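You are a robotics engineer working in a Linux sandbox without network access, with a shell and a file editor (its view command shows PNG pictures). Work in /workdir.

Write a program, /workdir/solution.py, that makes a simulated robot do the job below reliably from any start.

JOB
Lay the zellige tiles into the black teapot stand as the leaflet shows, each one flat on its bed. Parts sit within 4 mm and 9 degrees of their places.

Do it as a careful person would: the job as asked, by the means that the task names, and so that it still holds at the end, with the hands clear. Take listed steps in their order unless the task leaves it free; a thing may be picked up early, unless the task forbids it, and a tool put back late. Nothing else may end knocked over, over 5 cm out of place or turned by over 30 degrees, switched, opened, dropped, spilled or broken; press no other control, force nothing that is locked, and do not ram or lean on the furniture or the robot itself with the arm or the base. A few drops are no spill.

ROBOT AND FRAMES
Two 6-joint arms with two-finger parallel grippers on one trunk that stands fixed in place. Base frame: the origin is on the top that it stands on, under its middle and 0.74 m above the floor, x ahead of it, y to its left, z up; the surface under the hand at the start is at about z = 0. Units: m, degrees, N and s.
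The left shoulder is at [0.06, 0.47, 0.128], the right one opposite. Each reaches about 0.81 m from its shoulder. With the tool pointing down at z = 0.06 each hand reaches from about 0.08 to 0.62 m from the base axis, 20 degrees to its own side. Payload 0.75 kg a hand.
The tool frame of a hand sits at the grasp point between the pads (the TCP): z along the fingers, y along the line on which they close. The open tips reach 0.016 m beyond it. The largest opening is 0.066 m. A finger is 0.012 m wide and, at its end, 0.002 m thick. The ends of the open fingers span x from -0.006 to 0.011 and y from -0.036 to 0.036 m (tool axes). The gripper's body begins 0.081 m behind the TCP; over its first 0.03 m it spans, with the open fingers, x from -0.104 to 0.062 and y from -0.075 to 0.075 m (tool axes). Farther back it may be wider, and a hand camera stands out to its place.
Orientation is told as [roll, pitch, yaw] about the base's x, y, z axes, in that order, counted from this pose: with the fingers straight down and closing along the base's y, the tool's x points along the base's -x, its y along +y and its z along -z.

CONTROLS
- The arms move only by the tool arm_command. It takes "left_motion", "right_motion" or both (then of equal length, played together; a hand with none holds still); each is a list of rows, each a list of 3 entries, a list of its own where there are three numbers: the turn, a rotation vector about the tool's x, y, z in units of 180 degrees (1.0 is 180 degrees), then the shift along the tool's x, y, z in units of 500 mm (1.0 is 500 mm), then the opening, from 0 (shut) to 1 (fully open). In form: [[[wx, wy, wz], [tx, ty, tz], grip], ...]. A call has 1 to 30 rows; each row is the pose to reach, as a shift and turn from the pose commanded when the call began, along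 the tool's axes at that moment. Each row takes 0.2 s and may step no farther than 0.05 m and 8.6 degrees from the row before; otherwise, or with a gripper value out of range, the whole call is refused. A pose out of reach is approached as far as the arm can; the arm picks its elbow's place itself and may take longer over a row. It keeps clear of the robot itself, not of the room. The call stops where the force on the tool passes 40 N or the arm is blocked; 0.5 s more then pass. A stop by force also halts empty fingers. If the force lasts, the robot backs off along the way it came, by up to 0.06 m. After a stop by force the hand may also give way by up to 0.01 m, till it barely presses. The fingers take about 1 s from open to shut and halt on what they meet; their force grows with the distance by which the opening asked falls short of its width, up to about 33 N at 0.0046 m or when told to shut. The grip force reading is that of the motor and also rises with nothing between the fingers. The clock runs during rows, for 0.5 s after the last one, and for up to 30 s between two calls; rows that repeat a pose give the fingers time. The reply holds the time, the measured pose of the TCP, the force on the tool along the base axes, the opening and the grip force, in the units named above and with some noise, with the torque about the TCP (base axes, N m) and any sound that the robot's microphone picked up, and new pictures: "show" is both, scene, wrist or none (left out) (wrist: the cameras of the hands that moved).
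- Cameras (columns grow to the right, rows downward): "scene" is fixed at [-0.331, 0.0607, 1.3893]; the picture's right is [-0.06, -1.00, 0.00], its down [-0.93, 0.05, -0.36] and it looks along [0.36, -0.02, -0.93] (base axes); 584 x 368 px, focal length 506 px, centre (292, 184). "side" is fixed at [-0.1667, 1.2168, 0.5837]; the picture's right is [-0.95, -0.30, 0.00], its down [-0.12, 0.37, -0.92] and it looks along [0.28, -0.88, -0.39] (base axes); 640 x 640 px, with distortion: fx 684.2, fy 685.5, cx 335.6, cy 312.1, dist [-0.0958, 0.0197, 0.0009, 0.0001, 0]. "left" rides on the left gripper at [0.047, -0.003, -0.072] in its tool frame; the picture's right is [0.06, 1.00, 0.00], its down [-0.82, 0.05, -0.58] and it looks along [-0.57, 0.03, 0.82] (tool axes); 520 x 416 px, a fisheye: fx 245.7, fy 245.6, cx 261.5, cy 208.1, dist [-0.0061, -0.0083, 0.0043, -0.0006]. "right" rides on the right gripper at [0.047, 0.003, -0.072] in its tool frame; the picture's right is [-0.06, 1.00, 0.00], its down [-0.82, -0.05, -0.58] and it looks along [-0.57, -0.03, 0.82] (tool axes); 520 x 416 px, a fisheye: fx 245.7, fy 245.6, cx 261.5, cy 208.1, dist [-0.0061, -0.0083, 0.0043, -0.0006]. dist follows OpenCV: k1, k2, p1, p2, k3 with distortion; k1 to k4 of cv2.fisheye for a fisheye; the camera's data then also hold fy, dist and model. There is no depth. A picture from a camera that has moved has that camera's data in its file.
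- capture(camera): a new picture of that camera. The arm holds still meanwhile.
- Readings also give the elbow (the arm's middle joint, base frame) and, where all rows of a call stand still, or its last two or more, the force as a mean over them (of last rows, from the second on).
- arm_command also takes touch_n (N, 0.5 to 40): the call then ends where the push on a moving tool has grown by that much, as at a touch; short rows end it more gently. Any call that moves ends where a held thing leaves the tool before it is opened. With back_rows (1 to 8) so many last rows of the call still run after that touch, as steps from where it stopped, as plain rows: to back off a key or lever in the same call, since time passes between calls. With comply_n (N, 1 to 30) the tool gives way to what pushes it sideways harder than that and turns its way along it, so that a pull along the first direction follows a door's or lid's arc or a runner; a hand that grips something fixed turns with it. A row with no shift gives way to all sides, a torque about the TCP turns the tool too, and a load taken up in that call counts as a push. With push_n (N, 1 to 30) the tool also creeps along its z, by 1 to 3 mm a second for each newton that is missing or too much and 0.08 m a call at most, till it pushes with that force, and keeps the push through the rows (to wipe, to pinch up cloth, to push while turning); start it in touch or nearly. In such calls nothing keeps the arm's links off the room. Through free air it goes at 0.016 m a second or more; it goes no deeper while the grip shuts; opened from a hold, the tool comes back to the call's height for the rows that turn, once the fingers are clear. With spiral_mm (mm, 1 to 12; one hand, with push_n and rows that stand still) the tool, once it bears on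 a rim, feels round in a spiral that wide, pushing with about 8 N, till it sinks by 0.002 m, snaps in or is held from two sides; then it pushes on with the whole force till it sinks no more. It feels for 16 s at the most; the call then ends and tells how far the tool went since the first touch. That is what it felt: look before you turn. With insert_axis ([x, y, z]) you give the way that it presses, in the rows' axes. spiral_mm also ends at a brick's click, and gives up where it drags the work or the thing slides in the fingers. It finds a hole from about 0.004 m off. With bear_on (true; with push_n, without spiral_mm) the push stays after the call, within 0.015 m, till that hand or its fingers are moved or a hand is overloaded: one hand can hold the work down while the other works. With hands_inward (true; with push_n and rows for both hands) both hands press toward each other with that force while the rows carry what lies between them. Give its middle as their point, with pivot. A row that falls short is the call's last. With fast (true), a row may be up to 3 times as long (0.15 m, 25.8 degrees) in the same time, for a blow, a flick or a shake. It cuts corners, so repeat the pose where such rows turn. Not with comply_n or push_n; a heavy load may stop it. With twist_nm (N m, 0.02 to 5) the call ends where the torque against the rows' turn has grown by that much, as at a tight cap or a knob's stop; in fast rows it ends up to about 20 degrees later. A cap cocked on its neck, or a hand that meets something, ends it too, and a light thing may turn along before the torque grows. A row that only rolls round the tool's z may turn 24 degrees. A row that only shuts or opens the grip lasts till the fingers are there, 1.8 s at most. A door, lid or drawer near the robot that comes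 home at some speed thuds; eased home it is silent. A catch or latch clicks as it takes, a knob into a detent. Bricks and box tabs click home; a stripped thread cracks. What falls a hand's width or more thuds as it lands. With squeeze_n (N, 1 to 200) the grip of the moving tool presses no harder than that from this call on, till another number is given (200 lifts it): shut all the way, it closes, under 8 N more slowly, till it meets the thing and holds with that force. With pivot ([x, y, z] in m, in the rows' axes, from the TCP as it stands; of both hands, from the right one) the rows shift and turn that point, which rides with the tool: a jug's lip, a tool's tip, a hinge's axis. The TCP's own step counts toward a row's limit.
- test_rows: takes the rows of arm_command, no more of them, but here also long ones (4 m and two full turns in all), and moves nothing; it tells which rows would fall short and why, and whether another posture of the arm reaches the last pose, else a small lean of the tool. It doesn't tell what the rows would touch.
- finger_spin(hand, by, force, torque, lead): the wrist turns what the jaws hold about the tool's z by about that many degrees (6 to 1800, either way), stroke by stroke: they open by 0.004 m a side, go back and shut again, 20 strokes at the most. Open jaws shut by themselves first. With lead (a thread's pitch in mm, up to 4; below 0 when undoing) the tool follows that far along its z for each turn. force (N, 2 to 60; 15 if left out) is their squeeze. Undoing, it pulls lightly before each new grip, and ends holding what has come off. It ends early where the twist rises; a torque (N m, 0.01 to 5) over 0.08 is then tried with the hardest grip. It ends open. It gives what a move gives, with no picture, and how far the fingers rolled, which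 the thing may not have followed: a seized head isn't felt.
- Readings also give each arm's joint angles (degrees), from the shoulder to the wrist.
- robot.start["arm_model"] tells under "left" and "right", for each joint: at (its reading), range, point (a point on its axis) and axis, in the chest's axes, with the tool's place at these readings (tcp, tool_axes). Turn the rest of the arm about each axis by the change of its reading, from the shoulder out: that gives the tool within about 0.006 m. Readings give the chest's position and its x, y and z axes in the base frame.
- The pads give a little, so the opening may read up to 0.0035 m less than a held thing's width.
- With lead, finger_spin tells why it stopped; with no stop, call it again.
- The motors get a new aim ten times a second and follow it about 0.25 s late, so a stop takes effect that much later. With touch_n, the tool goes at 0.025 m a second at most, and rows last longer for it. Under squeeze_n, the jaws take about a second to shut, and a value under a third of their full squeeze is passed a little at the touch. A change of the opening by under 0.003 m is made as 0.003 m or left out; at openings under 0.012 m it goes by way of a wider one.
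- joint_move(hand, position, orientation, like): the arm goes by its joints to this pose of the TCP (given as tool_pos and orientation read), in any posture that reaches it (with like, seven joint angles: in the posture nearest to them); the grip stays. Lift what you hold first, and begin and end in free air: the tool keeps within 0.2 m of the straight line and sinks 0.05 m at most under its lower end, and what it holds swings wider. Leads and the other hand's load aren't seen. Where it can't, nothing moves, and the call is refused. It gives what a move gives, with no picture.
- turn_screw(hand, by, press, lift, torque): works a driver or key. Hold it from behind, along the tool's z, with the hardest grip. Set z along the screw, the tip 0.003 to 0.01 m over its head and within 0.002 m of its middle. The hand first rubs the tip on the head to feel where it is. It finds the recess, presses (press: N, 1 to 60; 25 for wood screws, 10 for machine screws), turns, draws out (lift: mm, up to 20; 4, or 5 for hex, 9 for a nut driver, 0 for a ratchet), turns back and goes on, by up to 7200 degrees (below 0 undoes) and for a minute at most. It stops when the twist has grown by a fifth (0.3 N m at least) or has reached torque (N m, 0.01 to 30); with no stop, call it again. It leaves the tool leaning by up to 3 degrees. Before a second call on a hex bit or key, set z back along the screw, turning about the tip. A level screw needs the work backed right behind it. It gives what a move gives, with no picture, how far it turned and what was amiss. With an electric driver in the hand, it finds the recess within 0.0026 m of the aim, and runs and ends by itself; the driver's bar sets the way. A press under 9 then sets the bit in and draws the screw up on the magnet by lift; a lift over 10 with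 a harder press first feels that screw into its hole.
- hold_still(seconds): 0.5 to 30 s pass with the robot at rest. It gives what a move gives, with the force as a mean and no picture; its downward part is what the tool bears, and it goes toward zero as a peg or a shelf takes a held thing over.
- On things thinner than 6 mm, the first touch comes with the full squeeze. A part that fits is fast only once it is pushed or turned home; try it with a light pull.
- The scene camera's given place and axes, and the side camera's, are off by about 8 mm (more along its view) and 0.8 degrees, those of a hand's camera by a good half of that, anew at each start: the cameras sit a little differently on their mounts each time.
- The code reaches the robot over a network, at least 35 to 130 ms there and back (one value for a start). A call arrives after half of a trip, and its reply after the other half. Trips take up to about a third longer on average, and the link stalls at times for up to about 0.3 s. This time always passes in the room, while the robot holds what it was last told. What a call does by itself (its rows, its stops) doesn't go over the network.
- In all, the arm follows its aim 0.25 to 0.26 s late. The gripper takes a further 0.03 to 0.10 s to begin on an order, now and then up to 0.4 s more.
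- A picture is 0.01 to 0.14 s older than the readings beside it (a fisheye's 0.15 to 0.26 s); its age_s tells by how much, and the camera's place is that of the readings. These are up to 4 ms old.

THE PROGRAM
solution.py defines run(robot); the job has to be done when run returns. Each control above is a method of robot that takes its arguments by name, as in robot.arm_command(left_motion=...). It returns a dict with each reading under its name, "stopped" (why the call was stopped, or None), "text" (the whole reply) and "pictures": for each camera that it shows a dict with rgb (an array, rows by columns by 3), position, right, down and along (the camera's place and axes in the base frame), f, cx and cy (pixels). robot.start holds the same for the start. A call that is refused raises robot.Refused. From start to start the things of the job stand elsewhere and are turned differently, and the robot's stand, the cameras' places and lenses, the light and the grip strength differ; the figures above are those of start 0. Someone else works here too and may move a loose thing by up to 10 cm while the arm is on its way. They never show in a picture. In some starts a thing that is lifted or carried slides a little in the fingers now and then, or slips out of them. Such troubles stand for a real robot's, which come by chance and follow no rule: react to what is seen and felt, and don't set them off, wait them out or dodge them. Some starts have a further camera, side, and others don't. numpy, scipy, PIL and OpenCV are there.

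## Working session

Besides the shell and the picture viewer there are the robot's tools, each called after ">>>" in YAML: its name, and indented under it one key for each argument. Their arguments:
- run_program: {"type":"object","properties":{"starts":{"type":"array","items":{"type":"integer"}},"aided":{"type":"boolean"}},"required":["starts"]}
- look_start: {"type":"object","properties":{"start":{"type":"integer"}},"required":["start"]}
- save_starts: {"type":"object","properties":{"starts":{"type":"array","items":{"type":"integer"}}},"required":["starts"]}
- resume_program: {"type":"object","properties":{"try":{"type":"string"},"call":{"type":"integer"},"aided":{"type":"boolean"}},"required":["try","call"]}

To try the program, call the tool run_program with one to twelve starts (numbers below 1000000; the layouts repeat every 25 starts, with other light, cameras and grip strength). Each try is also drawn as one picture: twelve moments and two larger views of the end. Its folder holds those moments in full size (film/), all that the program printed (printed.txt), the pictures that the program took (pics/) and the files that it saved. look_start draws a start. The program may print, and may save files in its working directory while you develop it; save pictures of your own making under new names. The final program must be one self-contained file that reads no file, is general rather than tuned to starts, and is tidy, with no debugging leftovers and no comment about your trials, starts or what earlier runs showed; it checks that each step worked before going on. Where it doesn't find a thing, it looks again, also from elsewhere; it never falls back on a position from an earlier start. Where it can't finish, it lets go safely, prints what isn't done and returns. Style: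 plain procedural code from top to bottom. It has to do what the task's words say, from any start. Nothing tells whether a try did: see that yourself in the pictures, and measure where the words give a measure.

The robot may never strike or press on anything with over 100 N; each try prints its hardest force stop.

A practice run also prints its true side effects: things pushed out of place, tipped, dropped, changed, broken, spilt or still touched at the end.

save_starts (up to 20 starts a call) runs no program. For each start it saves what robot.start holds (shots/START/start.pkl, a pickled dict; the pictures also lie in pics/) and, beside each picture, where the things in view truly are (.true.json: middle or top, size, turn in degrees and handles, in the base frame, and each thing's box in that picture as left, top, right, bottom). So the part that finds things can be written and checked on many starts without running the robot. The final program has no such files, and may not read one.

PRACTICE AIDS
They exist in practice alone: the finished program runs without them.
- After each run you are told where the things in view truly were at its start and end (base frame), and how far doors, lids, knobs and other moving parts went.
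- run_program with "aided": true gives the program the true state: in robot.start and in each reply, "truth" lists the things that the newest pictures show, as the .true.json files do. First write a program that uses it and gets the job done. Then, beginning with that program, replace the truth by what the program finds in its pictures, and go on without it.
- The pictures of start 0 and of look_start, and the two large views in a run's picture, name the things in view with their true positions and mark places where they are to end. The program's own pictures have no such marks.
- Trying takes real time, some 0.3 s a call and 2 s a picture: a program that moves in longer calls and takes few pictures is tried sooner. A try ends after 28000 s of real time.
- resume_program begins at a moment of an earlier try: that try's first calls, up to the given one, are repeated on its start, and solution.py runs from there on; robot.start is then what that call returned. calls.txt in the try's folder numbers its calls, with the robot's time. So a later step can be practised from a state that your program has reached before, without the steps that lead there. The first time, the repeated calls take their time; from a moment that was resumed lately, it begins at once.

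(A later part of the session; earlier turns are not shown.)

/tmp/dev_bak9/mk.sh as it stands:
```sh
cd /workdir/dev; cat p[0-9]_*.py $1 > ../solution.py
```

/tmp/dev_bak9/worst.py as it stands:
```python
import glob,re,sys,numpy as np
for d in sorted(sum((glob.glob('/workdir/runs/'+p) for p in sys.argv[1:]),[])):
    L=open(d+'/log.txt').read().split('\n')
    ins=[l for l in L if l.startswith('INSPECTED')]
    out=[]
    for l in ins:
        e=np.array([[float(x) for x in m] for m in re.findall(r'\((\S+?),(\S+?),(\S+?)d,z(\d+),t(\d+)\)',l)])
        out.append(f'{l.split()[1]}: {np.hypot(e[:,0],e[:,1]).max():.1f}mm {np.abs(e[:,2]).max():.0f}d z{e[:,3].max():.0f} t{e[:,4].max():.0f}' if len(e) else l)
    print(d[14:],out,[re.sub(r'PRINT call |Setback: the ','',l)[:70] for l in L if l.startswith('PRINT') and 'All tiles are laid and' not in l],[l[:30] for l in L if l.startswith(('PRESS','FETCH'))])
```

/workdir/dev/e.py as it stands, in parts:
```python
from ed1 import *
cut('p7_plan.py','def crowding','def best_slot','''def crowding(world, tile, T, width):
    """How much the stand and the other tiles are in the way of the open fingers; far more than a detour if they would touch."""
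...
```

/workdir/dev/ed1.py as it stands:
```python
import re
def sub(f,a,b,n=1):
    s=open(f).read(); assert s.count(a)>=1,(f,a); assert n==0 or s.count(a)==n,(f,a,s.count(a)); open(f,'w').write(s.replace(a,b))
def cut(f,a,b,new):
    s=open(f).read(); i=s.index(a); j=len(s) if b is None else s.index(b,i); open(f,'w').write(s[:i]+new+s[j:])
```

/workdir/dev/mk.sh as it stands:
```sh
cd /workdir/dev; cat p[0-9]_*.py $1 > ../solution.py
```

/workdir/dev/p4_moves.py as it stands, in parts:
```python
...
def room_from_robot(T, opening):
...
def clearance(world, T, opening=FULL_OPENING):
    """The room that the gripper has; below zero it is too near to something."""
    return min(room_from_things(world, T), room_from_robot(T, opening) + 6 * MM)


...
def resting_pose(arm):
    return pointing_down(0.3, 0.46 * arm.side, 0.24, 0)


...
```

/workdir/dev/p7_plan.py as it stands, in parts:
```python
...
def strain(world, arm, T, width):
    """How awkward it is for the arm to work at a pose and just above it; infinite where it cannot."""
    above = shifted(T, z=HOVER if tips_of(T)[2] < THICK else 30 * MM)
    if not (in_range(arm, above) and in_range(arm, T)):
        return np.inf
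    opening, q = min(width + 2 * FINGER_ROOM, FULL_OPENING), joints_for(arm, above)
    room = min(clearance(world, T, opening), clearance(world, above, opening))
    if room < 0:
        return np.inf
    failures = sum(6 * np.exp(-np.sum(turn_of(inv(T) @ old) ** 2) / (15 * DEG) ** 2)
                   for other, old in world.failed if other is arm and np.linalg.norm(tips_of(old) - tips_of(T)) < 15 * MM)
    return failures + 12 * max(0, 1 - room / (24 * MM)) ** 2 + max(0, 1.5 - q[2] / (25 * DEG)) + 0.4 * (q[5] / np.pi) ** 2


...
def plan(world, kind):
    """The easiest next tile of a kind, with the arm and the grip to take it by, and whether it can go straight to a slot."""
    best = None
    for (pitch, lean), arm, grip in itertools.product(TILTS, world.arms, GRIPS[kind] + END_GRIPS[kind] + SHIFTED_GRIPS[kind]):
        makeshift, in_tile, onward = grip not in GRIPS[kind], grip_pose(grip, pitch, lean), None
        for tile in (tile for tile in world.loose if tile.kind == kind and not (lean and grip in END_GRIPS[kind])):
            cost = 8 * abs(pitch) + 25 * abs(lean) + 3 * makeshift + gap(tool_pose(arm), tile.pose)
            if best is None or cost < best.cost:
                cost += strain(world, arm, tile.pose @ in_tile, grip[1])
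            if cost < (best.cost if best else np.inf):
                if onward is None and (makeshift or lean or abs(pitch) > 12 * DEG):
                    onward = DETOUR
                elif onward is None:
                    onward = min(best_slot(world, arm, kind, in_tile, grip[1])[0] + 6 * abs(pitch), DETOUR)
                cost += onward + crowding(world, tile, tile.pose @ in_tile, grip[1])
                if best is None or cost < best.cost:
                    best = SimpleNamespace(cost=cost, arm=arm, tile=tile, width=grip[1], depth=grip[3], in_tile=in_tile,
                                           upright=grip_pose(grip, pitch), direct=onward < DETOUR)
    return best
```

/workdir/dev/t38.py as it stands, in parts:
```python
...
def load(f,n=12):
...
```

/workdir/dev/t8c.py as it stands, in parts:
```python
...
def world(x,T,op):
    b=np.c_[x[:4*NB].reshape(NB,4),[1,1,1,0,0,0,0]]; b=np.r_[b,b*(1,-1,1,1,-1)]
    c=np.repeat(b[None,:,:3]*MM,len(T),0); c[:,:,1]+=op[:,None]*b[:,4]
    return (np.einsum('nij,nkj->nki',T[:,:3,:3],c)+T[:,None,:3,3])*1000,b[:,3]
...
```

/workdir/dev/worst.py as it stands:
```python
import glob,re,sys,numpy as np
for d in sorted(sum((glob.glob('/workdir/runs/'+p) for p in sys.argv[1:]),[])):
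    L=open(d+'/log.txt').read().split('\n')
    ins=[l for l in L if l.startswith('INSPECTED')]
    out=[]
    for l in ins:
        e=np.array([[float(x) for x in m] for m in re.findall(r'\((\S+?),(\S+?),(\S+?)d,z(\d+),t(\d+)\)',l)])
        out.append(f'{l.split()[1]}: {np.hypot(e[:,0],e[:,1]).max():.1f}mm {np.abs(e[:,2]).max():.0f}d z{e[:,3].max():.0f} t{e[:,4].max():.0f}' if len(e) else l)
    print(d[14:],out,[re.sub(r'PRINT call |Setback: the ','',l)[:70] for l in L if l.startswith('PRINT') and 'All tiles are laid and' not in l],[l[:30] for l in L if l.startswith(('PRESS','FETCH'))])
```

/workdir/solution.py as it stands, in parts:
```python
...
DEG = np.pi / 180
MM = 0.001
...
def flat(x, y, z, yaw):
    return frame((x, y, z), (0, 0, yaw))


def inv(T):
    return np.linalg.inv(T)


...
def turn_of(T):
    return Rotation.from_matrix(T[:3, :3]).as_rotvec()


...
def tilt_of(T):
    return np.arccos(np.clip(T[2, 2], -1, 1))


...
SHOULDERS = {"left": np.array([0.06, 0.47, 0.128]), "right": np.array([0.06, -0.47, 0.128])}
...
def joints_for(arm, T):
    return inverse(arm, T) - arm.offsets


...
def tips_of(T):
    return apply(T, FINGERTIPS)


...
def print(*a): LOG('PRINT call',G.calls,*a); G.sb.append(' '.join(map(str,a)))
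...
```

```bash
cd /workdir/dev; cat > /tmp/e1.py <<'E'
import sys; sys.path.insert(0,'/workdir/dev')
from ed1 import *
sub('p4_moves.py','room_from_robot(T, opening) + 6 * MM','room_from_robot(T, opening) + 3 * MM')
sub('p7_plan.py','3 * makeshift','2 * makeshift')
sub('p7_plan.py','''    failures = sum(6 * np.exp(-np.sum(turn_of(inv(T) @ old) ** 2) / (15 * DEG) ** 2)
                   for other, old in world.failed if other is arm and np.linalg.norm(tips_of(old) - tips_of(T)) < 15 * MM)
    return failures + 12 * max(0, 1 - room / (24 * MM)) ** 2 + max(0, 1.5 - q[2] / (25 * DEG)) + 0.4 * (q[5] / np.pi) ** 2
''','''    # Each failure at this spot speaks against the like turn of the hand, and for more room.
    failures = [6 * np.exp(-np.sum(turn_of(inv(T) @ old) ** 2) / (15 * DEG) ** 2)
                for other, old in world.failed if other is arm and np.linalg.norm(tips_of(old) - tips_of(T)) < 15 * MM]
    tightness = (12 + 6 * len(failures)) * max(0, 1 - room / (24 * MM)) ** 2
    return sum(failures) + tightness + max(0, 1.5 - q[2] / (25 * DEG)) + 0.4 * (q[5] / np.pi) ** 2
''')
E
python /tmp/e1.py; sh mk.sh; python lint.py 130; cat > t43.py <<'E'
import sys,pickle,time; sys.path.insert(0,'/workdir')
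from solution import *
np.set_printoptions(precision=1,suppress=True,linewidth=200)
for d,kind,pose in (('047_start362','white',flat(.1775,.445,.016,131*DEG)),('047_start338','white',flat(.0722,-.343,.016,152*DEG)),('047_start333','green',flat(.199,-.564,.016,-114*DEG)),('047_start370','white',flat(.136,.366,.016,160*DEG))):
    P=pickle.load(open(f'../runs/{d}/pics.pkl','rb'))[-1]
    arms=[SimpleNamespace(name=n,shoulder=SHOULDERS[n],side=np.sign(SHOULDERS[n][1]),offsets=np.zeros(6)) for n in SHOULDERS]
    for a in arms: a.q=joints_for(a,resting_pose(a))
    w=SimpleNamespace(arms=arms,stand=P['stand'],leaflet=P['leaflet'],laid={},failed=[],loose=[SimpleNamespace(kind=kind,pose=pose)])
    print(d)
    for i in range(7):
        t=time.time(); j=plan(w,kind)
        if j is None: print(None); break
        print(f'  cost {j.cost:.1f} w {j.width*1000:.0f} at {tips_of(j.in_tile)[:2]*1000} pitch {180-tilt_of(j.upright)/DEG:.0f} lean {np.linalg.norm(turn_of(inv(j.upright)@j.in_tile))/DEG:.0f} direct {j.direct} room {room_from_robot(j.tile.pose@j.in_tile,min(j.width+.015,.066))*1000:.0f}  t {time.time()-t:.1f}')
        w.failed.append((j.arm,pose@j.in_tile))
E
python t43.py
```

```text
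UNUSED run
1829 lines
047_start362
  cost 15.8 w 20 at [-3.4 -1.4] pitch 32 lean 0 direct False room 11  t 0.2
  cost 22.7 w 20 at [-4.3 -1.8] pitch 22 lean 0 direct False room 6  t 0.2
  cost 27.4 w 20 at [-3.4 -1.4] pitch 32 lean 20 direct False room 12  t 0.2
  cost 29.6 w 20 at [-3.4 -1.4] pitch 32 lean 20 direct False room 11  t 0.2
  cost 32.1 w 20 at [-3.4 -1.4] pitch 32 lean 0 direct False room 11  t 0.2
  cost 37.0 w 20 at [-3.4 -1.4] pitch 32 lean 20 direct False room 12  t 0.2
  cost 40.0 w 20 at [-3.4 -1.4] pitch 32 lean 20 direct False room 11  t 0.2
047_start338
  cost 14.1 w 20 at [-0.5  0.2] pitch 10 lean 0 direct True room -2  t 0.2
  cost 18.0 w 51 at [-0.   2.8] pitch 32 lean 0 direct False room 9  t 0.2
  cost 19.4 w 20 at [ 3.4 -1.4] pitch 32 lean 0 direct False room 10  t 0.2
  cost 23.9 w 20 at [ 3.4 -1.4] pitch 32 lean 10 direct False room 11  t 0.2
  cost 24.3 w 20 at [ 3.4 -1.4] pitch 32 lean 20 direct False room 18  t 0.2
  cost 29.1 w 20 at [ 4.3 -1.8] pitch 22 lean 20 direct False room 15  t 0.2
  cost 31.2 w 51 at [-0.   2.8] pitch 32 lean 0 direct False room 9  t 0.2
047_start333
  cost 7.8 w 22 at [-2.  0.] pitch 0 lean 0 direct True room 2  t 0.1
  cost 11.0 w 44 at [-0.  -0.8] pitch 10 lean 0 direct False room 17  t 0.1
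  cost 13.2 w 22 at [-2.  0.] pitch 0 lean 10 direct False room 15  t 0.1
  cost 14.3 w 44 at [-0.  -2.8] pitch 32 lean 0 direct False room 54  t 0.1
  cost 15.5 w 22 at [-3.8  0. ] pitch 22 lean 10 direct False room 20  t 0.1
  cost 16.4 w 22 at [-4.8  0. ] pitch 32 lean 10 direct False room 19  t 0.1
  cost 17.0 w 22 at [-2.  0.] pitch 0 lean 20 direct False room 29  t 0.1
047_start370
  cost 8.5 w 20 at [ 0.5 -0.2] pitch 10 lean 0 direct True room 4  t 0.1
  cost 13.5 w 20 at [ 1.7 -0.7] pitch 32 lean 0 direct False room 15  t 0.2
  cost 19.9 w 20 at [ 1.7 -0.7] pitch 32 lean 0 direct False room 15  t 0.2
  cost 23.7 w 20 at [-4.3  1.8] pitch 22 lean 20 direct False room 17  t 0.2
  cost 24.5 w 20 at [-3.4  1.4] pitch 32 lean 20 direct False room 21  t 0.2
  cost 26.0 w 20 at [-3.4  1.4] pitch 32 lean 10 direct False room 11  t 0.2
  cost 26.7 w 20 at [-4.3  1.8] pitch 22 lean 0 direct False room 16  t 0.2
```

```bash
cd /workdir/dev; sh mk.sh hook.py; cat mki.sh; cat inject.py
```

```text
cd /workdir/dev; sed "s/__MODE__/$1/" inject.py | cat hook.py - > hook2.py; sh mk.sh hook2.py

# ======== dev: injected drops
MODE='__MODE__'
G.rng=None; G.drops=0; G.last_dropped=-1
class Done(BaseException): pass
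_lay=lay
def lay(world,arm):
    if G.rng is None: G.rng=np.random.default_rng(int(abs(world.robot.start['left_tool_pos'][0]*1e4+world.robot.start['right_tool_pos'][1]*1e5)))
    rng,load=G.rng,arm.load
    if MODE=='star':
        if G.drops>=5: _lay(world,arm); inspect(world); raise Done()
    elif MODE in('slot','white'):
        if load.kind!='white' or G.last_dropped==len(world.laid): return _lay(world,arm)
    elif G.last_dropped==len(world.laid) or rng.random()>(0.5 if load.kind=='white' else 0.35) or G.drops>=7: return _lay(world,arm)
    G.drops+=1; G.last_dropped=len(world.laid)
    for _ in range(300):
        u=rng.random()*(MODE!='slot' and rng.random()>.3)
        if u<0.25:
            free=[s for s in SLOTS[load.kind] if s not in world.laid]; slot=free[rng.integers(len(free))]
            goal=world.stand@slot_pose(slot,(12*rng.random()-3*(MODE=='slot'))*MM,(48-8*(MODE=='slot'))*MM)@flat(0,rng.normal()*2*MM,0,rng.normal()*.1)@inv(load.pose)
        else:
            p=world.stand[:2,3]+polar(0.125*np.sqrt(rng.random()) if u<.6 else rng.uniform(.098,.125),rng.random()*6.28)
            goal=flat(*p,0.066+0.015*rng.random(),rng.random()*6.28)@inv(load.pose)
        way=goal[:2,3]-tool_pose(arm)[:2,3]; way/=np.linalg.norm(way)
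        if all(strain(world,arm,shifted(goal,*(d*way)),load.width)<2 for d in (-.09,0,.05)): break
    world.task=(arm,goal); LOG('INJECT',load.kind,'r',round(gap(goal,world.stand)*1000))
    if rng.random()<0.3 or MODE=='slot': travel(world,arm,goal); arm.grip=min(1,(load.width+0.014)/0.066); play(arm,[arm.aim]*3)
    else:
        travel(world,arm,shifted(goal,*(-0.09*way)))
        aims=rows_between(arm,arm.aim,aim_for(arm,joints_for(arm,shifted(goal,*(0.05*way)))),32*MM)
        rows=as_rows(arm,aims); k=max(0,round(len(aims)*0.09/0.14)-1)
        for r in rows[arm.name+'_motion'][k:]: r[2]=min(1,(load.width+0.014)/0.066)
        arm.grip=r[2]
        take_readings(arm,arm.robot.arm_command(**rows)); arm.aim=aims[-1]
        if arm.reply['stopped']: arm.aim=arm.q-(arm.lag_rising+arm.lag_falling)/2
    arm.load=None; world.handled_at[load.kind]=tips_of(tool_pose(arm))[:2]
    raise Setback('injected')
_run0=_run
PATIENCE=600
def _run(robot):
    try: _run0(robot)
    except Done: pass
```

>>> run_program:
  starts: [362,112,137,138,370,108]
  aided: true

```text
start 362: the program ran to its end; ended at 1049 s after 714 calls; force stops 0; side effects: none; picture: runs/048_start362/film.png
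truly, at the start (base frame, m): teapot stand middle [0.312, 0.076, 0.013], turned -86.0 degrees; star tile middle [0.156, -0.103, 0.008], turned 27.0 degrees; petal tile middle [0.346, 0.284, 0.008], turned 179.0 degrees; diamond tile middle [0.181, 0.446, 0.008], turned -49.0 degrees; diamond tile middle [0.509, 0.353, 0.008], turned 170.0 degrees; petal tile middle [0.442, 0.564, 0.008], turned 88.0 degrees; diamond tile middle [0.349, -0.093, 0.008], turned -68.0 degrees; diamond tile middle [0.517, -0.199, 0.008], turned -155.0 degrees; diamond tile middle [0.417, 0.323, 0.008], turned 6.0 degrees; petal tile middle [0.09, -0.258, 0.008], turned -113.0 degrees; diamond tile middle [0.308, 0.603, 0.008], turned 75.0 degrees; petal tile middle [0.291, 0.367, 0.008], turned -116.0 degrees; diamond tile middle [0.509, -0.256, 0.008], turned 165.0 degrees; diamond tile middle [0.12, 0.088, 0.008], turned -164.0 degrees; petal tile middle [0.239, -0.339, 0.008], turned 130.0 degrees; petal tile middle [0.318, -0.456, 0.008], turned 36.0 degrees
truly, at the end (base frame, m): teapot stand middle [0.312, 0.076, 0.013], turned -86.0 degrees; star tile middle [0.311, 0.076, 0.025], turned 5.0 degrees; petal tile middle [0.271, 0.054, 0.025], turned -154.0 degrees; diamond tile middle [0.35, 0.121, 0.025], turned -131.0 degrees; diamond tile middle [0.369, 0.08, 0.025], turned 5.0 degrees; petal tile middle [0.356, 0.062, 0.025], turned -18.0 degrees; diamond tile middle [0.254, 0.071, 0.025], turned 4.0 degrees; diamond tile middle [0.356, 0.038, 0.025], turned -39.0 degrees; diamond tile middle [0.309, 0.134, 0.025], turned -86.0 degrees; petal tile middle [0.327, 0.12, 0.025], turned 69.0 degrees; diamond tile middle [0.268, 0.114, 0.025], turned -42.0 degrees; petal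 tile middle [0.29, 0.118, 0.025], turned 114.0 degrees; diamond tile middle [0.273, 0.03, 0.025], turned -133.0 degrees; diamond tile middle [0.316, 0.017, 0.025], turned -86.0 degrees; petal tile middle [0.297, 0.031, 0.025], turned -108.0 degrees; petal tile middle [0.333, 0.032, 0.025], turned -63.0 degrees
laid 17 cpu 40 setbacks 2

start 112: the program ran to its end; ended at 1115 s after 711 calls; force stops 0; side effects: none; picture: runs/048_start112/film.png
truly, at the start (base frame, m): teapot stand middle [0.312, 0.076, 0.013], turned -86.0 degrees; star tile middle [0.156, -0.103, 0.008], turned 27.0 degrees; petal tile middle [0.346, 0.284, 0.008], turned 179.0 degrees; diamond tile middle [0.181, 0.446, 0.008], turned -49.0 degrees; diamond tile middle [0.509, 0.353, 0.008], turned 170.0 degrees; petal tile middle [0.442, 0.564, 0.008], turned 88.0 degrees; diamond tile middle [0.349, -0.093, 0.008], turned -68.0 degrees; diamond tile middle [0.517, -0.199, 0.008], turned -155.0 degrees; diamond tile middle [0.417, 0.323, 0.008], turned 6.0 degrees; petal tile middle [0.09, -0.258, 0.008], turned -113.0 degrees; diamond tile middle [0.308, 0.603, 0.008], turned 75.0 degrees; petal tile middle [0.291, 0.367, 0.008], turned -116.0 degrees; diamond tile middle [0.509, -0.256, 0.008], turned 165.0 degrees; diamond tile middle [0.12, 0.088, 0.008], turned -164.0 degrees; petal tile middle [0.239, -0.339, 0.008], turned 130.0 degrees; petal tile middle [0.318, -0.456, 0.008], turned 36.0 degrees
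truly, at the end (base frame, m): teapot stand middle [0.312, 0.076, 0.013], turned -86.0 degrees; star tile middle [0.312, 0.076, 0.025], turned -176.0 degrees; petal tile middle [0.291, 0.117, 0.025], turned 116.0 degrees; diamond tile middle [0.35, 0.121, 0.025], turned -130.0 degrees; diamond tile middle [0.371, 0.079, 0.025], turned 5.0 degrees; petal tile middle [0.356, 0.061, 0.025], turned -18.0 degrees; diamond tile middle [0.253, 0.072, 0.025], turned 5.0 degrees; diamond tile middle [0.355, 0.036, 0.025], turned 139.0 degrees; diamond tile middle [0.307, 0.134, 0.025], turned -86.0 degrees; petal tile middle [0.328, 0.121, 0.025], turned 72.0 degrees; diamond tile middle [0.268, 0.114, 0.025], turned -41.0 degrees; petal tile middle [0.333, 0.032, 0.025], turned -64.0 degrees; diamond tile middle [0.274, 0.033, 0.025], turned -131.0 degrees; diamond tile middle [0.316, 0.018, 0.025], turned -87.0 degrees; petal tile middle [0.297, 0.033, 0.025], turned -108.0 degrees; petal tile middle [0.269, 0.054, 0.025], turned -153.0 degrees
laid 17 cpu 44 setbacks 2

start 137: the program ran to its end; ended at 1089 s after 710 calls; force stops 0; side effects: none; picture: runs/048_start137/film.png
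truly, at the start (base frame, m): teapot stand middle [0.312, 0.076, 0.013], turned -86.0 degrees; star tile middle [0.156, -0.103, 0.008], turned 27.0 degrees; petal tile middle [0.346, 0.284, 0.008], turned 179.0 degrees; diamond tile middle [0.181, 0.446, 0.008], turned -49.0 degrees; diamond tile middle [0.509, 0.353, 0.008], turned 170.0 degrees; petal tile middle [0.442, 0.564, 0.008], turned 88.0 degrees; diamond tile middle [0.349, -0.093, 0.008], turned -68.0 degrees; diamond tile middle [0.517, -0.199, 0.008], turned -155.0 degrees; diamond tile middle [0.417, 0.323, 0.008], turned 6.0 degrees; petal tile middle [0.09, -0.258, 0.008], turned -113.0 degrees; diamond tile middle [0.308, 0.603, 0.008], turned 75.0 degrees; petal tile middle [0.291, 0.367, 0.008], turned -116.0 degrees; diamond tile middle [0.509, -0.256, 0.008], turned 165.0 degrees; diamond tile middle [0.12, 0.088, 0.008], turned -164.0 degrees; petal tile middle [0.239, -0.339, 0.008], turned 130.0 degrees; petal tile middle [0.318, -0.456, 0.008], turned 36.0 degrees
truly, at the end (base frame, m): teapot stand middle [0.312, 0.076, 0.013], turned -86.0 degrees; star tile middle [0.312, 0.076, 0.025], turned 4.0 degrees; petal tile middle [0.27, 0.054, 0.025], turned -153.0 degrees; diamond tile middle [0.351, 0.119, 0.025], turned -132.0 degrees; diamond tile middle [0.356, 0.038, 0.025], turned -41.0 degrees; petal tile middle [0.355, 0.062, 0.025], turned -19.0 degrees; diamond tile middle [0.254, 0.073, 0.025], turned 4.0 degrees; diamond tile middle [0.369, 0.08, 0.025], turned -177.0 degrees; diamond tile middle [0.308, 0.134, 0.025], turned -87.0 degrees; petal tile middle [0.327, 0.122, 0.025], turned 72.0 degrees; diamond tile middle [0.268, 0.114, 0.025], turned -40.0 degrees;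 petal tile middle [0.291, 0.118, 0.025], turned 116.0 degrees; diamond tile middle [0.273, 0.032, 0.025], turned -131.0 degrees; diamond tile middle [0.316, 0.017, 0.025], turned -87.0 degrees; petal tile middle [0.296, 0.03, 0.025], turned -108.0 degrees; petal tile middle [0.332, 0.033, 0.025], turned -64.0 degrees
laid 17 cpu 44 setbacks 1

start 138: the program ran to its end; ended at 907 s after 627 calls; force stops 0; side effects: none; picture: runs/048_start138/film.png
truly, at the start (base frame, m): teapot stand middle [0.333, -0.002, 0.013], turned -73.0 degrees; star tile middle [0.142, 0.1, 0.008], turned 68.0 degrees; petal tile middle [0.247, 0.256, 0.008], turned -106.0 degrees; diamond tile middle [0.152, 0.306, 0.008], turned 28.0 degrees; diamond tile middle [0.324, 0.256, 0.008], turned 13.0 degrees; petal tile middle [0.076, 0.18, 0.008], turned -164.0 degrees; diamond tile middle [0.358, -0.35, 0.008], turned -107.0 degrees; diamond tile middle [0.079, -0.345, 0.008], turned 152.0 degrees; diamond tile middle [0.466, 0.225, 0.008], turned 27.0 degrees; petal tile middle [0.13, -0.003, 0.008], turned 107.0 degrees; diamond tile middle [0.184, 0.212, 0.008], turned 165.0 degrees; petal tile middle [0.548, 0.407, 0.008], turned 126.0 degrees; diamond tile middle [0.319, -0.184, 0.008], turned -174.0 degrees; diamond tile middle [0.194, -0.322, 0.008], turned -115.0 degrees; petal tile middle [0.3, -0.322, 0.008], turned -28.0 degrees; petal tile middle [0.226, -0.198, 0.008], turned -79.0 degrees
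truly, at the end (base frame, m): teapot stand middle [0.333, -0.002, 0.013], turned -73.0 degrees; star tile middle [0.334, -0.002, 0.025], turned 106.0 degrees; petal tile middle [0.37, 0.027, 0.025], turned 39.0 degrees; diamond tile middle [0.361, 0.05, 0.025], turned -119.0 degrees; diamond tile middle [0.282, 0.027, 0.025], turned -27.0 degrees; petal tile middle [0.285, 0.002, 0.025], turned 175.0 degrees; diamond tile middle [0.307, -0.054, 0.025], turned -118.0 degrees; diamond tile middle [0.384, -0.03, 0.025], turned 153.0 degrees; diamond tile middle [0.39, 0.015, 0.025], turned 16.0 degrees; petal tile middle [0.338, 0.046, 0.025], turned 85.0 degrees; diamond tile middle [0.317, 0.054, 0.025], turned 107.0 degrees; petal tile middle [0.304, 0.035, 0.025], turned 130.0 degrees; diamond tile middle [0.277, -0.019, 0.025], turned -164.0 degrees; diamond tile middle [0.35, -0.059, 0.025], turned -72.0 degrees; petal tile middle [0.329, -0.049, 0.025], turned -96.0 degrees; petal tile middle [0.296, -0.033, 0.025], turned -141.0 degrees
laid 17 cpu 37 setbacks 2

start 370: the program ran to its end; ended at 1044 s after 692 calls; force stops 0; side effects: none; picture: runs/048_start370/film.png
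truly, at the start (base frame, m): teapot stand middle [0.226, -0.092, 0.013], turned -89.0 degrees; star tile middle [0.34, -0.257, 0.008], turned 158.0 degrees; petal tile middle [0.291, 0.229, 0.008], turned -112.0 degrees; diamond tile middle [0.241, 0.117, 0.008], turned -92.0 degrees; diamond tile middle [0.136, 0.364, 0.008], turned -20.0 degrees; petal tile middle [0.313, 0.093, 0.008], turned -100.0 degrees; diamond tile middle [0.46, -0.278, 0.008], turned -81.0 degrees; diamond tile middle [0.29, -0.416, 0.008], turned -108.0 degrees; diamond tile middle [0.411, 0.385, 0.008], turned -45.0 degrees; petal tile middle [0.401, -0.447, 0.008], turned -39.0 degrees; diamond tile middle [0.15, 0.05, 0.008], turned -150.0 degrees; petal tile middle [0.199, 0.222, 0.008], turned -148.0 degrees; diamond tile middle [0.397, -0.126, 0.008], turned -32.0 degrees; diamond tile middle [0.286, -0.358, 0.008], turned 8.0 degrees; petal tile middle [0.124, -0.353, 0.008], turned 60.0 degrees; petal tile middle [0.33, -0.491, 0.008], turned 152.0 degrees
truly, at the end (base frame, m): teapot stand middle [0.147, -0.098, 0.013], turned -87.0 degrees; star tile middle [0.147, -0.099, 0.025], turned -176.0 degrees; petal tile middle [0.105, -0.119, 0.025], turned -154.0 degrees; diamond tile middle [0.104, -0.06, 0.025], turned -40.0 degrees; diamond tile middle [0.191, -0.138, 0.025], turned 139.0 degrees; petal tile middle [0.102, -0.083, 0.025], turned 161.0 degrees; diamond tile middle [0.089, -0.103, 0.025], turned 3.0 degrees; diamond tile middle [0.151, -0.156, 0.025], turned -86.0 degrees; diamond tile middle [0.144, -0.041, 0.025], turned -88.0 degrees; petal tile middle [0.163, -0.053, 0.025], turned 71.0 degrees; diamond tile middle [0.187, -0.054, 0.025], turned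 -132.0 degrees; petal tile middle [0.127, -0.054, 0.025], turned 116.0 degrees; diamond tile middle [0.109, -0.143, 0.025], turned 47.0 degrees; diamond tile middle [0.204, -0.096, 0.025], turned 2.0 degrees; petal tile middle [0.132, -0.144, 0.025], turned -109.0 degrees; petal tile middle [0.168, -0.141, 0.025], turned -63.0 degrees
laid 17 cpu 51 setbacks 2

start 108: the program ran to its end; ended at 985 s after 683 calls; force stops 0; side effects: none; picture: runs/048_start108/film.png
truly, at the start (base frame, m): teapot stand middle [0.285, -0.1, 0.013], turned -90.0 degrees; star tile middle [0.233, -0.443, 0.008], turned 175.0 degrees; petal tile middle [0.062, 0.247, 0.008], turned 136.0 degrees; diamond tile middle [0.34, 0.104, 0.008], turned 173.0 degrees; diamond tile middle [0.262, -0.278, 0.008], turned 58.0 degrees; petal tile middle [0.225, 0.084, 0.008], turned 174.0 degrees; diamond tile middle [0.195, -0.332, 0.008], turned -97.0 degrees; diamond tile middle [0.476, -0.484, 0.008], turned -172.0 degrees; diamond tile middle [0.475, 0.162, 0.008], turned -101.0 degrees; petal tile middle [0.191, -0.565, 0.008], turned -114.0 degrees; diamond tile middle [0.284, 0.166, 0.008], turned -76.0 degrees; petal tile middle [0.189, 0.149, 0.008], turned -168.0 degrees; diamond tile middle [0.245, -0.349, 0.008], turned 98.0 degrees; diamond tile middle [0.042, -0.321, 0.008], turned -82.0 degrees; petal tile middle [0.442, -0.268, 0.008], turned -152.0 degrees; petal tile middle [0.435, -0.326, 0.008], turned -172.0 degrees
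truly, at the end (base frame, m): teapot stand middle [0.285, -0.1, 0.013], turned -90.0 degrees; star tile middle [0.285, -0.099, 0.025], turned -89.0 degrees; petal tile middle [0.266, -0.057, 0.025], turned 112.0 degrees; diamond tile middle [0.226, -0.098, 0.025], turned -180.0 degrees; diamond tile middle [0.286, -0.04, 0.025], turned 91.0 degrees; petal tile middle [0.242, -0.081, 0.025], turned 157.0 degrees; diamond tile middle [0.286, -0.158, 0.025], turned -90.0 degrees; diamond tile middle [0.243, -0.143, 0.025], turned -135.0 degrees; diamond tile middle [0.327, -0.142, 0.025], turned -42.0 degrees; petal tile middle [0.327, -0.12, 0.025], turned -22.0 degrees; diamond tile middle [0.244, -0.059, 0.025], turned -45.0 degrees; petal tile middle [0.302, -0.143, 0.025], turned -68.0 degrees; diamond tile middle [0.325, -0.058, 0.025], turned 45.0 degrees; diamond tile middle [0.344, -0.101, 0.025], turned 179.0 degrees; petal tile middle [0.268, -0.144, 0.025], turned -112.0 degrees; petal tile middle [0.329, -0.081, 0.025], turned 24.0 degrees
laid 17 cpu 41 setbacks 2
```

```bash
cd /workdir; for d in runs/048_*; do echo == $d; grep "PLAN\|PRINT\|PRESS\| take F\|FETCH\|STOP" $d/log.txt | grep -v "direct True room [0-9][0-9]\|direct False room [0-9][0-9][0-9]" | cut -c1-170; done; python dev/worst.py '048_*'; grep -n -B14 -A8 "stand is not" runs/048_start370/log.txt | cut -c1-200
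```

```text
== runs/048_start108
PLAN green right cost 8.1 [ 199.4 -563.5   15.8] yaw -114 w 22 at [-2.  0.] pitch 0 lean 0 direct True room 2
PRINT call 360 Setback: the right arm has no clear way.
PLAN green right cost 11.0 [ 199.4 -563.5   15.8] yaw -114 w 44 at [-0.  -0.8] pitch 10 lean 0 direct False room 17
PRINT call 683 All tiles are laid and seated.
== runs/048_start112
PRINT call 277 Setback: the green tile is not where it was.
PLAN green right cost 7.3 [  90.6 -259.7   15.9] yaw -112 w 22 at [-2.  0.] pitch 0 lean 0 direct False room 45
PLAN white left cost 15.9 [177.4 444.3  15.8] yaw 132 w 20 at [-3.4 -1.4] pitch 32 lean 0 direct False room 11
PRINT call 711 All tiles are laid and seated.
== runs/048_start137
PLAN green right cost 7.3 [  89.9 -260.1   15.9] yaw -112 w 22 at [-2.  0.] pitch 0 lean 0 direct False room 45
PLAN white left cost 18.1 [175.5 448.6  16. ] yaw 130 w 20 at [-3.4 -1.4] pitch 32 lean 0 direct False room 7
PRINT call 710 All tiles are laid and seated.
== runs/048_start138
 take False  37.0
 take False  37.0
PLAN white right cost 16.6 [  72.9 -344.1   16. ] yaw 151 w 20 at [ 3.4 -1.4] pitch 32 lean 0 direct False room 9
PRINT call 569 Setback: the right arm has no clear way.
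PLAN white right cost 19.0 [  72.9 -344.1   16. ] yaw 151 w 51 at [-0.   2.8] pitch 32 lean 0 direct False room 8
PRINT call 627 All tiles are laid and seated.
== runs/048_start362
PLAN green right cost 7.3 [  91.5 -257.4   16.1] yaw 68 w 22 at [-2.  0.] pitch 0 lean 0 direct False room 44
 take False  37.1
PLAN green right cost 7.0 [  90.3 -261.    15.6] yaw -112 w 22 at [-2.  0.] pitch 0 lean 0 direct False room 44
PLAN white left cost 16.8 [175.8 445.8  15.7] yaw 130 w 20 at [-3.4 -1.4] pitch 32 lean 0 direct False room 9
PRINT call 651 Setback: the left arm did not get there: out of reach.
PLAN white left cost 24.4 [175.8 445.8  15.7] yaw 130 w 20 at [-3.4 -1.4] pitch 32 lean 0 direct False room 9
PRINT call 714 All tiles are laid and seated.
== runs/048_start370
PRINT call 55 Setback: the teapot stand was moved while the hands looked at it.
 take False  37.0
PLAN green right cost 10.4 [ 132.6 -352.1   16.2] yaw 61 w 22 at [-3.8  0. ] pitch 22 lean 0 direct False room 18
PLAN white left cost 12.6 [135.4 366.6  16. ] yaw 160 w 20 at [ 1.7 -0.7] pitch 32 lean 0 direct False room 14
PRINT call 692 All tiles are laid and seated.
048_start108 ['17: 2.5mm 3d z25 t0'] ['360 right arm has no clear way.'] []
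048_start112 ['17: 2.0mm 1d z25 t0'] ['277 green tile is not where it was.'] []
048_start137 ['17: 2.1mm 1d z25 t0'] [] []
048_start138 ['17: 1.7mm 1d z25 t0'] ['569 right arm has no clear way.'] []
048_start362 ['17: 1.9mm 2d z25 t0'] ['651 left arm did not get there: out of reach.'] []
048_start370 ['17: 2.0mm 2d z25 t0'] ['55 teapot stand was moved while the hands looked at it.'] []
```

```bash
cd /workdir; grep -n -B12 -A22 "call 651 Setback" runs/048_start362/log.txt | cut -c1-250
```

```text
463-  pic 119 call 641 t=943 right tips [352.8  37.4  39.2] open 18.5
464-   held d [-0.   0.1  0.  -0.  -0.   0.2] 0.97 n7 tile [353.2  36.7  45.2]
465-   stand d [ 0.1 -0.1 -0.1  0.   0.1  0.1] 0.62 285
466-    settle z 39.0 True 0 [ 0.3  0.3 -0.2  0.5 -0.4  0. ] F [4.1, 4.1, -0.5]
467-    settle z 36.0 True 2 [ 0.5 -0.4  0.4  0.2 -0.2 -0.1] F [5.5, 9.0, -0.1]
468-    settle z 36.0 True 0 [ 0.5 -0.4  0.4  0.2 -0.2 -0.1] F [5.5, 9.0, -0.1]
469-  pic 120 call 647 t=951 right tips [353.5  35.4  59.2] open 65.5
470-   stand d [ 0.3  0.2 -0.2  0.1 -0.1 -0.7] 0.59 364
471- SEATED 1 True white 315 [-0.6  0.8 -0.2 -0.1  0.1  1.1] 0.99 65 d(-0.4,0.2,2d,z25,t0)
472-PLAN white left cost 16.8 [175.8 445.8  15.7] yaw 130 w 20 at [-3.4 -1.4] pitch 32 lean 0 direct False room 9
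473-  NOTE call 651 left hand out of reach, approached as far as the arm can row 10 (row 10: the arm would meet the robot's body; short by 0.003 m and 1.0 degrees)
474-  PLAYFAIL q-aim [ 0.1 -0.5 -0.7 -0.5  0.9 -0.7] q [-20.2   1.7 129.3   4.8  78.4   4.2] 10 time: 959.5 left_tool_pos: [0.195, 0.4378, 0.0635] left_orientation: [1.8, 29.7, -26.1] left_force: 
475:PRINT call 651 Setback: the left arm did not get there: out of reach.
476-RECOVER left opening 0.0347
477-PLAN white left cost 24.4 [175.8 445.8  15.7] yaw 130 w 20 at [-3.4 -1.4] pitch 32 lean 0 direct False room 9
478-  pic 121 call 658 t=968 left tips [181.  443.6  49.2] open 34.7
479-    settle z 26.1 True 1 [-0.3  1.5  0.7 -0.1  0.2  0.1] F [0.4, 0.3, 2.5]
480-  pic 122 call 661 t=971 left tips [181.3 441.8  25.5] open 34.7
481-    settle z 21.4 True 0 [-0.4  1.4 -4.1 -0.1  0.2  0.5] F [1.0, 0.6, 2.6]
482-    settle z 8.4 True 2 [-0.3 -0.7  0.2 -0.   0.1  0.2] F [1.5, 0.4, 1.3]
483- take True [-0.1 -0.  -0.6 -0.  -0.2  0. ] 18.5
484- put_down opening 18.5
485- stopover (array([323. , 388.8,   8.1]), 32, 0)
486-    settle z 18.1 True 1 [-0.2 -0.   1.3  0.1 -0.1 -0.1] F [0.4, 0.4, 1.7]
487-    settle z 8.6 True 1 [ 0.6 -0.2  0.1  0.  -0.4 -0.1] F [1.6, -0.7, 2.4]
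488-PLAN white left cost 0.1 [319.5 390.2  16. ] yaw 135 w 20 at [0. 0.] pitch 0 lean 0 direct True room 92
489-  pic 123 call 676 t=993 left tips [319.3 389.7  54.4] open 34.7
490-    settle z 23.6 True 1 [-0.8 -1.   0.1  0.2  0.1 -0.2] F [-0.7, -1.0, 2.2]
491-  pic 124 call 679 t=996 left tips [320.3 391.2  23.4] open 34.7
492-    settle z 19.6 True 0 [-0.7 -0.8 -3.8  0.1  0.  -0.1] F [-1.7, -0.7, 1.0]
493-    settle z 9.6 True 2 [ 1.  -0.3  0.5  0.2  0.1 -0.1] F [0.5, -0.6, 2.1]
494- take True [-1.8  0.  -1.6 -0.  -0.2  0. ] 18.5
495-  pic 125 call 686 t=1006 left tips [353.6 124.1  54. ] open 18.5
496-   held d [-0.1 -0.1 -0.2  0.  -0.   0.3] 0.70 n7 tile [353.  122.2  61.8]
497-   stand d [-0.8 -0.3 -0.7 -0.9  0.4  0.3] 0.62 273
```

```bash
cd /workdir/dev; sh mki.sh slot
```

```text
(no output)
```

>>> run_program:
  starts: [1,5,9,21]
  aided: true

```text
start 1: the program ran to its end; ended at 2057 s after 1355 calls; force stops 0; side effects: none; picture: runs/049_start1/film.png
truly, at the start (base frame, m): teapot stand middle [0.29, -0.035, 0.013], turned -86.0 degrees; star tile middle [0.108, -0.058, 0.008], turned 139.0 degrees; petal tile middle [0.2, 0.226, 0.008], turned -172.0 degrees; diamond tile middle [0.384, 0.498, 0.008], turned -40.0 degrees; diamond tile middle [0.237, 0.445, 0.008], turned 57.0 degrees; petal tile middle [0.404, 0.144, 0.008], turned 86.0 degrees; diamond tile middle [0.421, -0.266, 0.008], turned 13.0 degrees; diamond tile middle [0.312, -0.335, 0.008], turned -171.0 degrees; diamond tile middle [0.333, 0.144, 0.008], turned 5.0 degrees; petal tile middle [0.225, -0.282, 0.008], turned 123.0 degrees; diamond tile middle [0.217, 0.159, 0.008], turned -11.0 degrees; petal tile middle [0.35, 0.277, 0.008],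 turned 117.0 degrees; diamond tile middle [0.14, -0.277, 0.008], turned 19.0 degrees; diamond tile middle [0.339, -0.27, 0.008], turned -37.0 degrees; petal tile middle [0.435, -0.343, 0.008], turned -32.0 degrees; petal tile middle [0.452, -0.472, 0.008], turned 176.0 degrees
truly, at the end (base frame, m): teapot stand middle [0.29, -0.035, 0.013], turned -86.0 degrees; star tile middle [0.291, -0.034, 0.025], turned 93.0 degrees; petal tile middle [0.27, 0.006, 0.025], turned 116.0 degrees; diamond tile middle [0.294, -0.095, 0.025], turned -86.0 degrees; diamond tile middle [0.246, 0.004, 0.025], turned -42.0 degrees; petal tile middle [0.246, -0.021, 0.025], turned 161.0 degrees; diamond tile middle [0.351, -0.032, 0.028], turned -4.0 degrees; diamond tile middle [0.336, -0.075, 0.025], turned 140.0 degrees; diamond tile middle [0.329, 0.008, 0.025], turned 48.0 degrees; petal tile middle [0.335, -0.051, 0.025], turned -20.0 degrees; diamond tile middle [0.286, 0.025, 0.025], turned -86.0 degrees; petal tile middle [0.312, -0.079, 0.025], turned -64.0 degrees; diamond tile middle [0.253, -0.08, 0.025], turned 48.0 degrees; diamond tile middle [0.229, -0.04, 0.025], turned 3.0 degrees; petal tile middle [0.306, 0.01, 0.025], turned 71.0 degrees; petal tile middle [0.249, -0.055, 0.025], turned -153.0 degrees
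laid 17 cpu 140 setbacks 14

start 5: the program ran to its end; ended at 1875 s after 1182 calls; force stops 0; side effects: none; picture: runs/049_start5/film.png
truly, at the start (base frame, m): teapot stand middle [0.257, 0.133, 0.013], turned -86.0 degrees; star tile middle [0.047, -0.268, 0.008], turned 65.0 degrees; petal tile middle [0.358, 0.598, 0.008], turned 150.0 degrees; diamond tile middle [0.403, -0.022, 0.008], turned 164.0 degrees; diamond tile middle [0.414, 0.196, 0.008], turned 89.0 degrees; petal tile middle [0.061, 0.132, 0.008], turned 64.0 degrees; diamond tile middle [0.369, -0.178, 0.008], turned 62.0 degrees; diamond tile middle [0.432, -0.279, 0.008], turned -172.0 degrees; diamond tile middle [0.162, 0.287, 0.008], turned -23.0 degrees; petal tile middle [0.176, -0.304, 0.008], turned 150.0 degrees; diamond tile middle [0.416, 0.117, 0.008], turned 2.0 degrees; petal tile middle [0.486, 0.519, 0.008], turned -44.0 degrees; diamond tile middle [0.445, -0.152, 0.008], turned -16.0 degrees; diamond tile middle [0.243, -0.163, 0.008], turned -130.0 degrees; petal tile middle [0.175, -0.048, 0.008], turned -87.0 degrees; petal tile middle [0.287, -0.082, 0.008], turned -85.0 degrees
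truly, at the end (base frame, m): teapot stand middle [0.257, 0.133, 0.013], turned -86.0 degrees; star tile middle [0.256, 0.136, 0.025], turned -39.0 degrees; petal tile middle [0.235, 0.176, 0.025], turned 116.0 degrees; diamond tile middle [0.403, -0.022, 0.008], turned 164.0 degrees; diamond tile middle [0.414, 0.196, 0.008], turned 89.0 degrees; petal tile middle [0.212, 0.148, 0.025], turned 162.0 degrees; diamond tile middle [0.369, -0.178, 0.008], turned 62.0 degrees; diamond tile middle [0.432, -0.279, 0.008], turned -172.0 degrees; diamond tile middle [0.3, 0.096, 0.027], turned 126.0 degrees; petal tile middle [0.243, 0.089, 0.025], turned -109.0 degrees; diamond tile middle [0.214, 0.171, 0.025], turned -41.0 degrees; petal tile middle [0.277, 0.09, 0.025], turned -65.0 degrees; diamond tile middle [0.445, -0.152, 0.008], turned -16.0 degrees; diamond tile middle [0.243, -0.163, 0.008], turned -130.0 degrees; petal tile middle [0.301, 0.123, 0.025], turned -21.0 degrees; petal tile middle [0.299, 0.155, 0.025], turned 18.0 degrees
laid 10 cpu 189 setbacks 6

start 9: the program ran to its end; ended at 1222 s after 797 calls; force stops 0; side effects: none; picture: runs/049_start9/film.png
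truly, at the start (base frame, m): teapot stand middle [0.285, 0.1, 0.013], turned -90.0 degrees; star tile middle [0.144, -0.149, 0.008], turned 141.0 degrees; petal tile middle [0.378, 0.601, 0.008], turned -104.0 degrees; diamond tile middle [0.127, 0.161, 0.008], turned -41.0 degrees; diamond tile middle [0.308, 0.248, 0.008], turned -131.0 degrees; petal tile middle [0.387, 0.269, 0.008], turned -140.0 degrees; diamond tile middle [0.332, -0.364, 0.008], turned 164.0 degrees; diamond tile middle [0.464, 0.183, 0.008], turned -16.0 degrees; diamond tile middle [0.131, 0.303, 0.008], turned -56.0 degrees; petal tile middle [0.244, -0.087, 0.008], turned -118.0 degrees; diamond tile middle [0.565, 0.45, 0.008], turned -98.0 degrees; petal tile middle [0.417, 0.347, 0.008], turned -167.0 degrees; diamond tile middle [0.35, -0.046, 0.008], turned -9.0 degrees; diamond tile middle [0.26, -0.269, 0.008], turned 86.0 degrees; petal tile middle [0.087, -0.243, 0.008], turned 138.0 degrees; petal tile middle [0.333, -0.287, 0.008], turned -147.0 degrees
truly, at the end (base frame, m): teapot stand middle [0.285, 0.1, 0.013], turned -90.0 degrees; star tile middle [0.282, 0.098, 0.025], turned 91.0 degrees; petal tile middle [0.239, 0.081, 0.025], turned -157.0 degrees; diamond tile middle [0.127, 0.161, 0.008], turned -41.0 degrees; diamond tile middle [0.313, 0.281, 0.008], turned 179.0 degrees; petal tile middle [0.24, 0.117, 0.025], turned 157.0 degrees; diamond tile middle [0.332, -0.364, 0.008], turned 164.0 degrees; diamond tile middle [0.464, 0.183, 0.008], turned -16.0 degrees; diamond tile middle [0.131, 0.303, 0.008], turned -56.0 degrees; petal tile middle [0.266, 0.055, 0.025], turned -112.0 degrees; diamond tile middle [0.565, 0.45, 0.008], turned -98.0 degrees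; petal tile middle [0.398, 0.25, 0.008], turned 136.0 degrees; diamond tile middle [0.35, -0.046, 0.008], turned -9.0 degrees; diamond tile middle [0.26, -0.269, 0.008], turned 86.0 degrees; petal tile middle [0.189, 0.245, 0.008], turned 136.0 degrees; petal tile middle [0.31, 0.365, 0.008], turned -1.0 degrees
laid 5 cpu 118 setbacks 3

start 21: the program ran to its end; ended at 2207 s after 1434 calls; force stops 0; side effects: none; picture: runs/049_start21/film.png
truly, at the start (base frame, m): teapot stand middle [0.285, 0.05, 0.013], turned -90.0 degrees; star tile middle [0.106, -0.157, 0.008], turned 156.0 degrees; petal tile middle [0.07, 0.32, 0.008], turned -120.0 degrees; diamond tile middle [0.076, 0.084, 0.008], turned 115.0 degrees; diamond tile middle [0.447, 0.159, 0.008], turned -60.0 degrees; petal tile middle [0.29, 0.361, 0.008], turned -4.0 degrees; diamond tile middle [0.49, -0.261, 0.008], turned -23.0 degrees; diamond tile middle [0.41, -0.165, 0.008], turned -44.0 degrees; diamond tile middle [0.228, 0.278, 0.008], turned -160.0 degrees; petal tile middle [0.168, -0.256, 0.008], turned 110.0 degrees; diamond tile middle [0.485, 0.223, 0.008], turned -153.0 degrees; petal tile middle [0.328, 0.185, 0.008], turned -178.0 degrees; diamond tile middle [0.315, -0.37, 0.008], turned 72.0 degrees; diamond tile middle [0.483, 0.085, 0.008], turned -16.0 degrees; petal tile middle [0.317, -0.218, 0.008], turned 0.0 degrees; petal tile middle [0.103, -0.033, 0.008], turned -9.0 degrees
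truly, at the end (base frame, m): teapot stand middle [0.285, 0.05, 0.013], turned -90.0 degrees; star tile middle [0.288, 0.05, 0.025], turned 179.0 degrees; petal tile middle [0.33, 0.069, 0.025], turned 22.0 degrees; diamond tile middle [0.344, 0.05, 0.025], turned 0.0 degrees; diamond tile middle [0.328, 0.007, 0.025], turned 135.0 degrees; petal tile middle [0.329, 0.033, 0.025], turned -24.0 degrees; diamond tile middle [0.285, -0.01, 0.025], turned 89.0 degrees; diamond tile middle [0.244, 0.093, 0.025], turned -45.0 degrees; diamond tile middle [0.284, 0.109, 0.025], turned 91.0 degrees; petal tile middle [0.267, 0.007, 0.025], turned -112.0 degrees; diamond tile middle [0.229, 0.05, 0.025], turned -3.0 degrees; petal tile middle [0.268, 0.093, 0.025], turned 115.0 degrees; diamond tile middle [0.245, 0.009, 0.025], turned -135.0 degrees; diamond tile middle [0.326, 0.092, 0.025], turned -134.0 degrees; petal tile middle [0.303, 0.095, 0.025], turned 69.0 degrees; petal tile middle [0.303, 0.007, 0.025], turned -68.0 degrees
laid 17 cpu 171 setbacks 10
```

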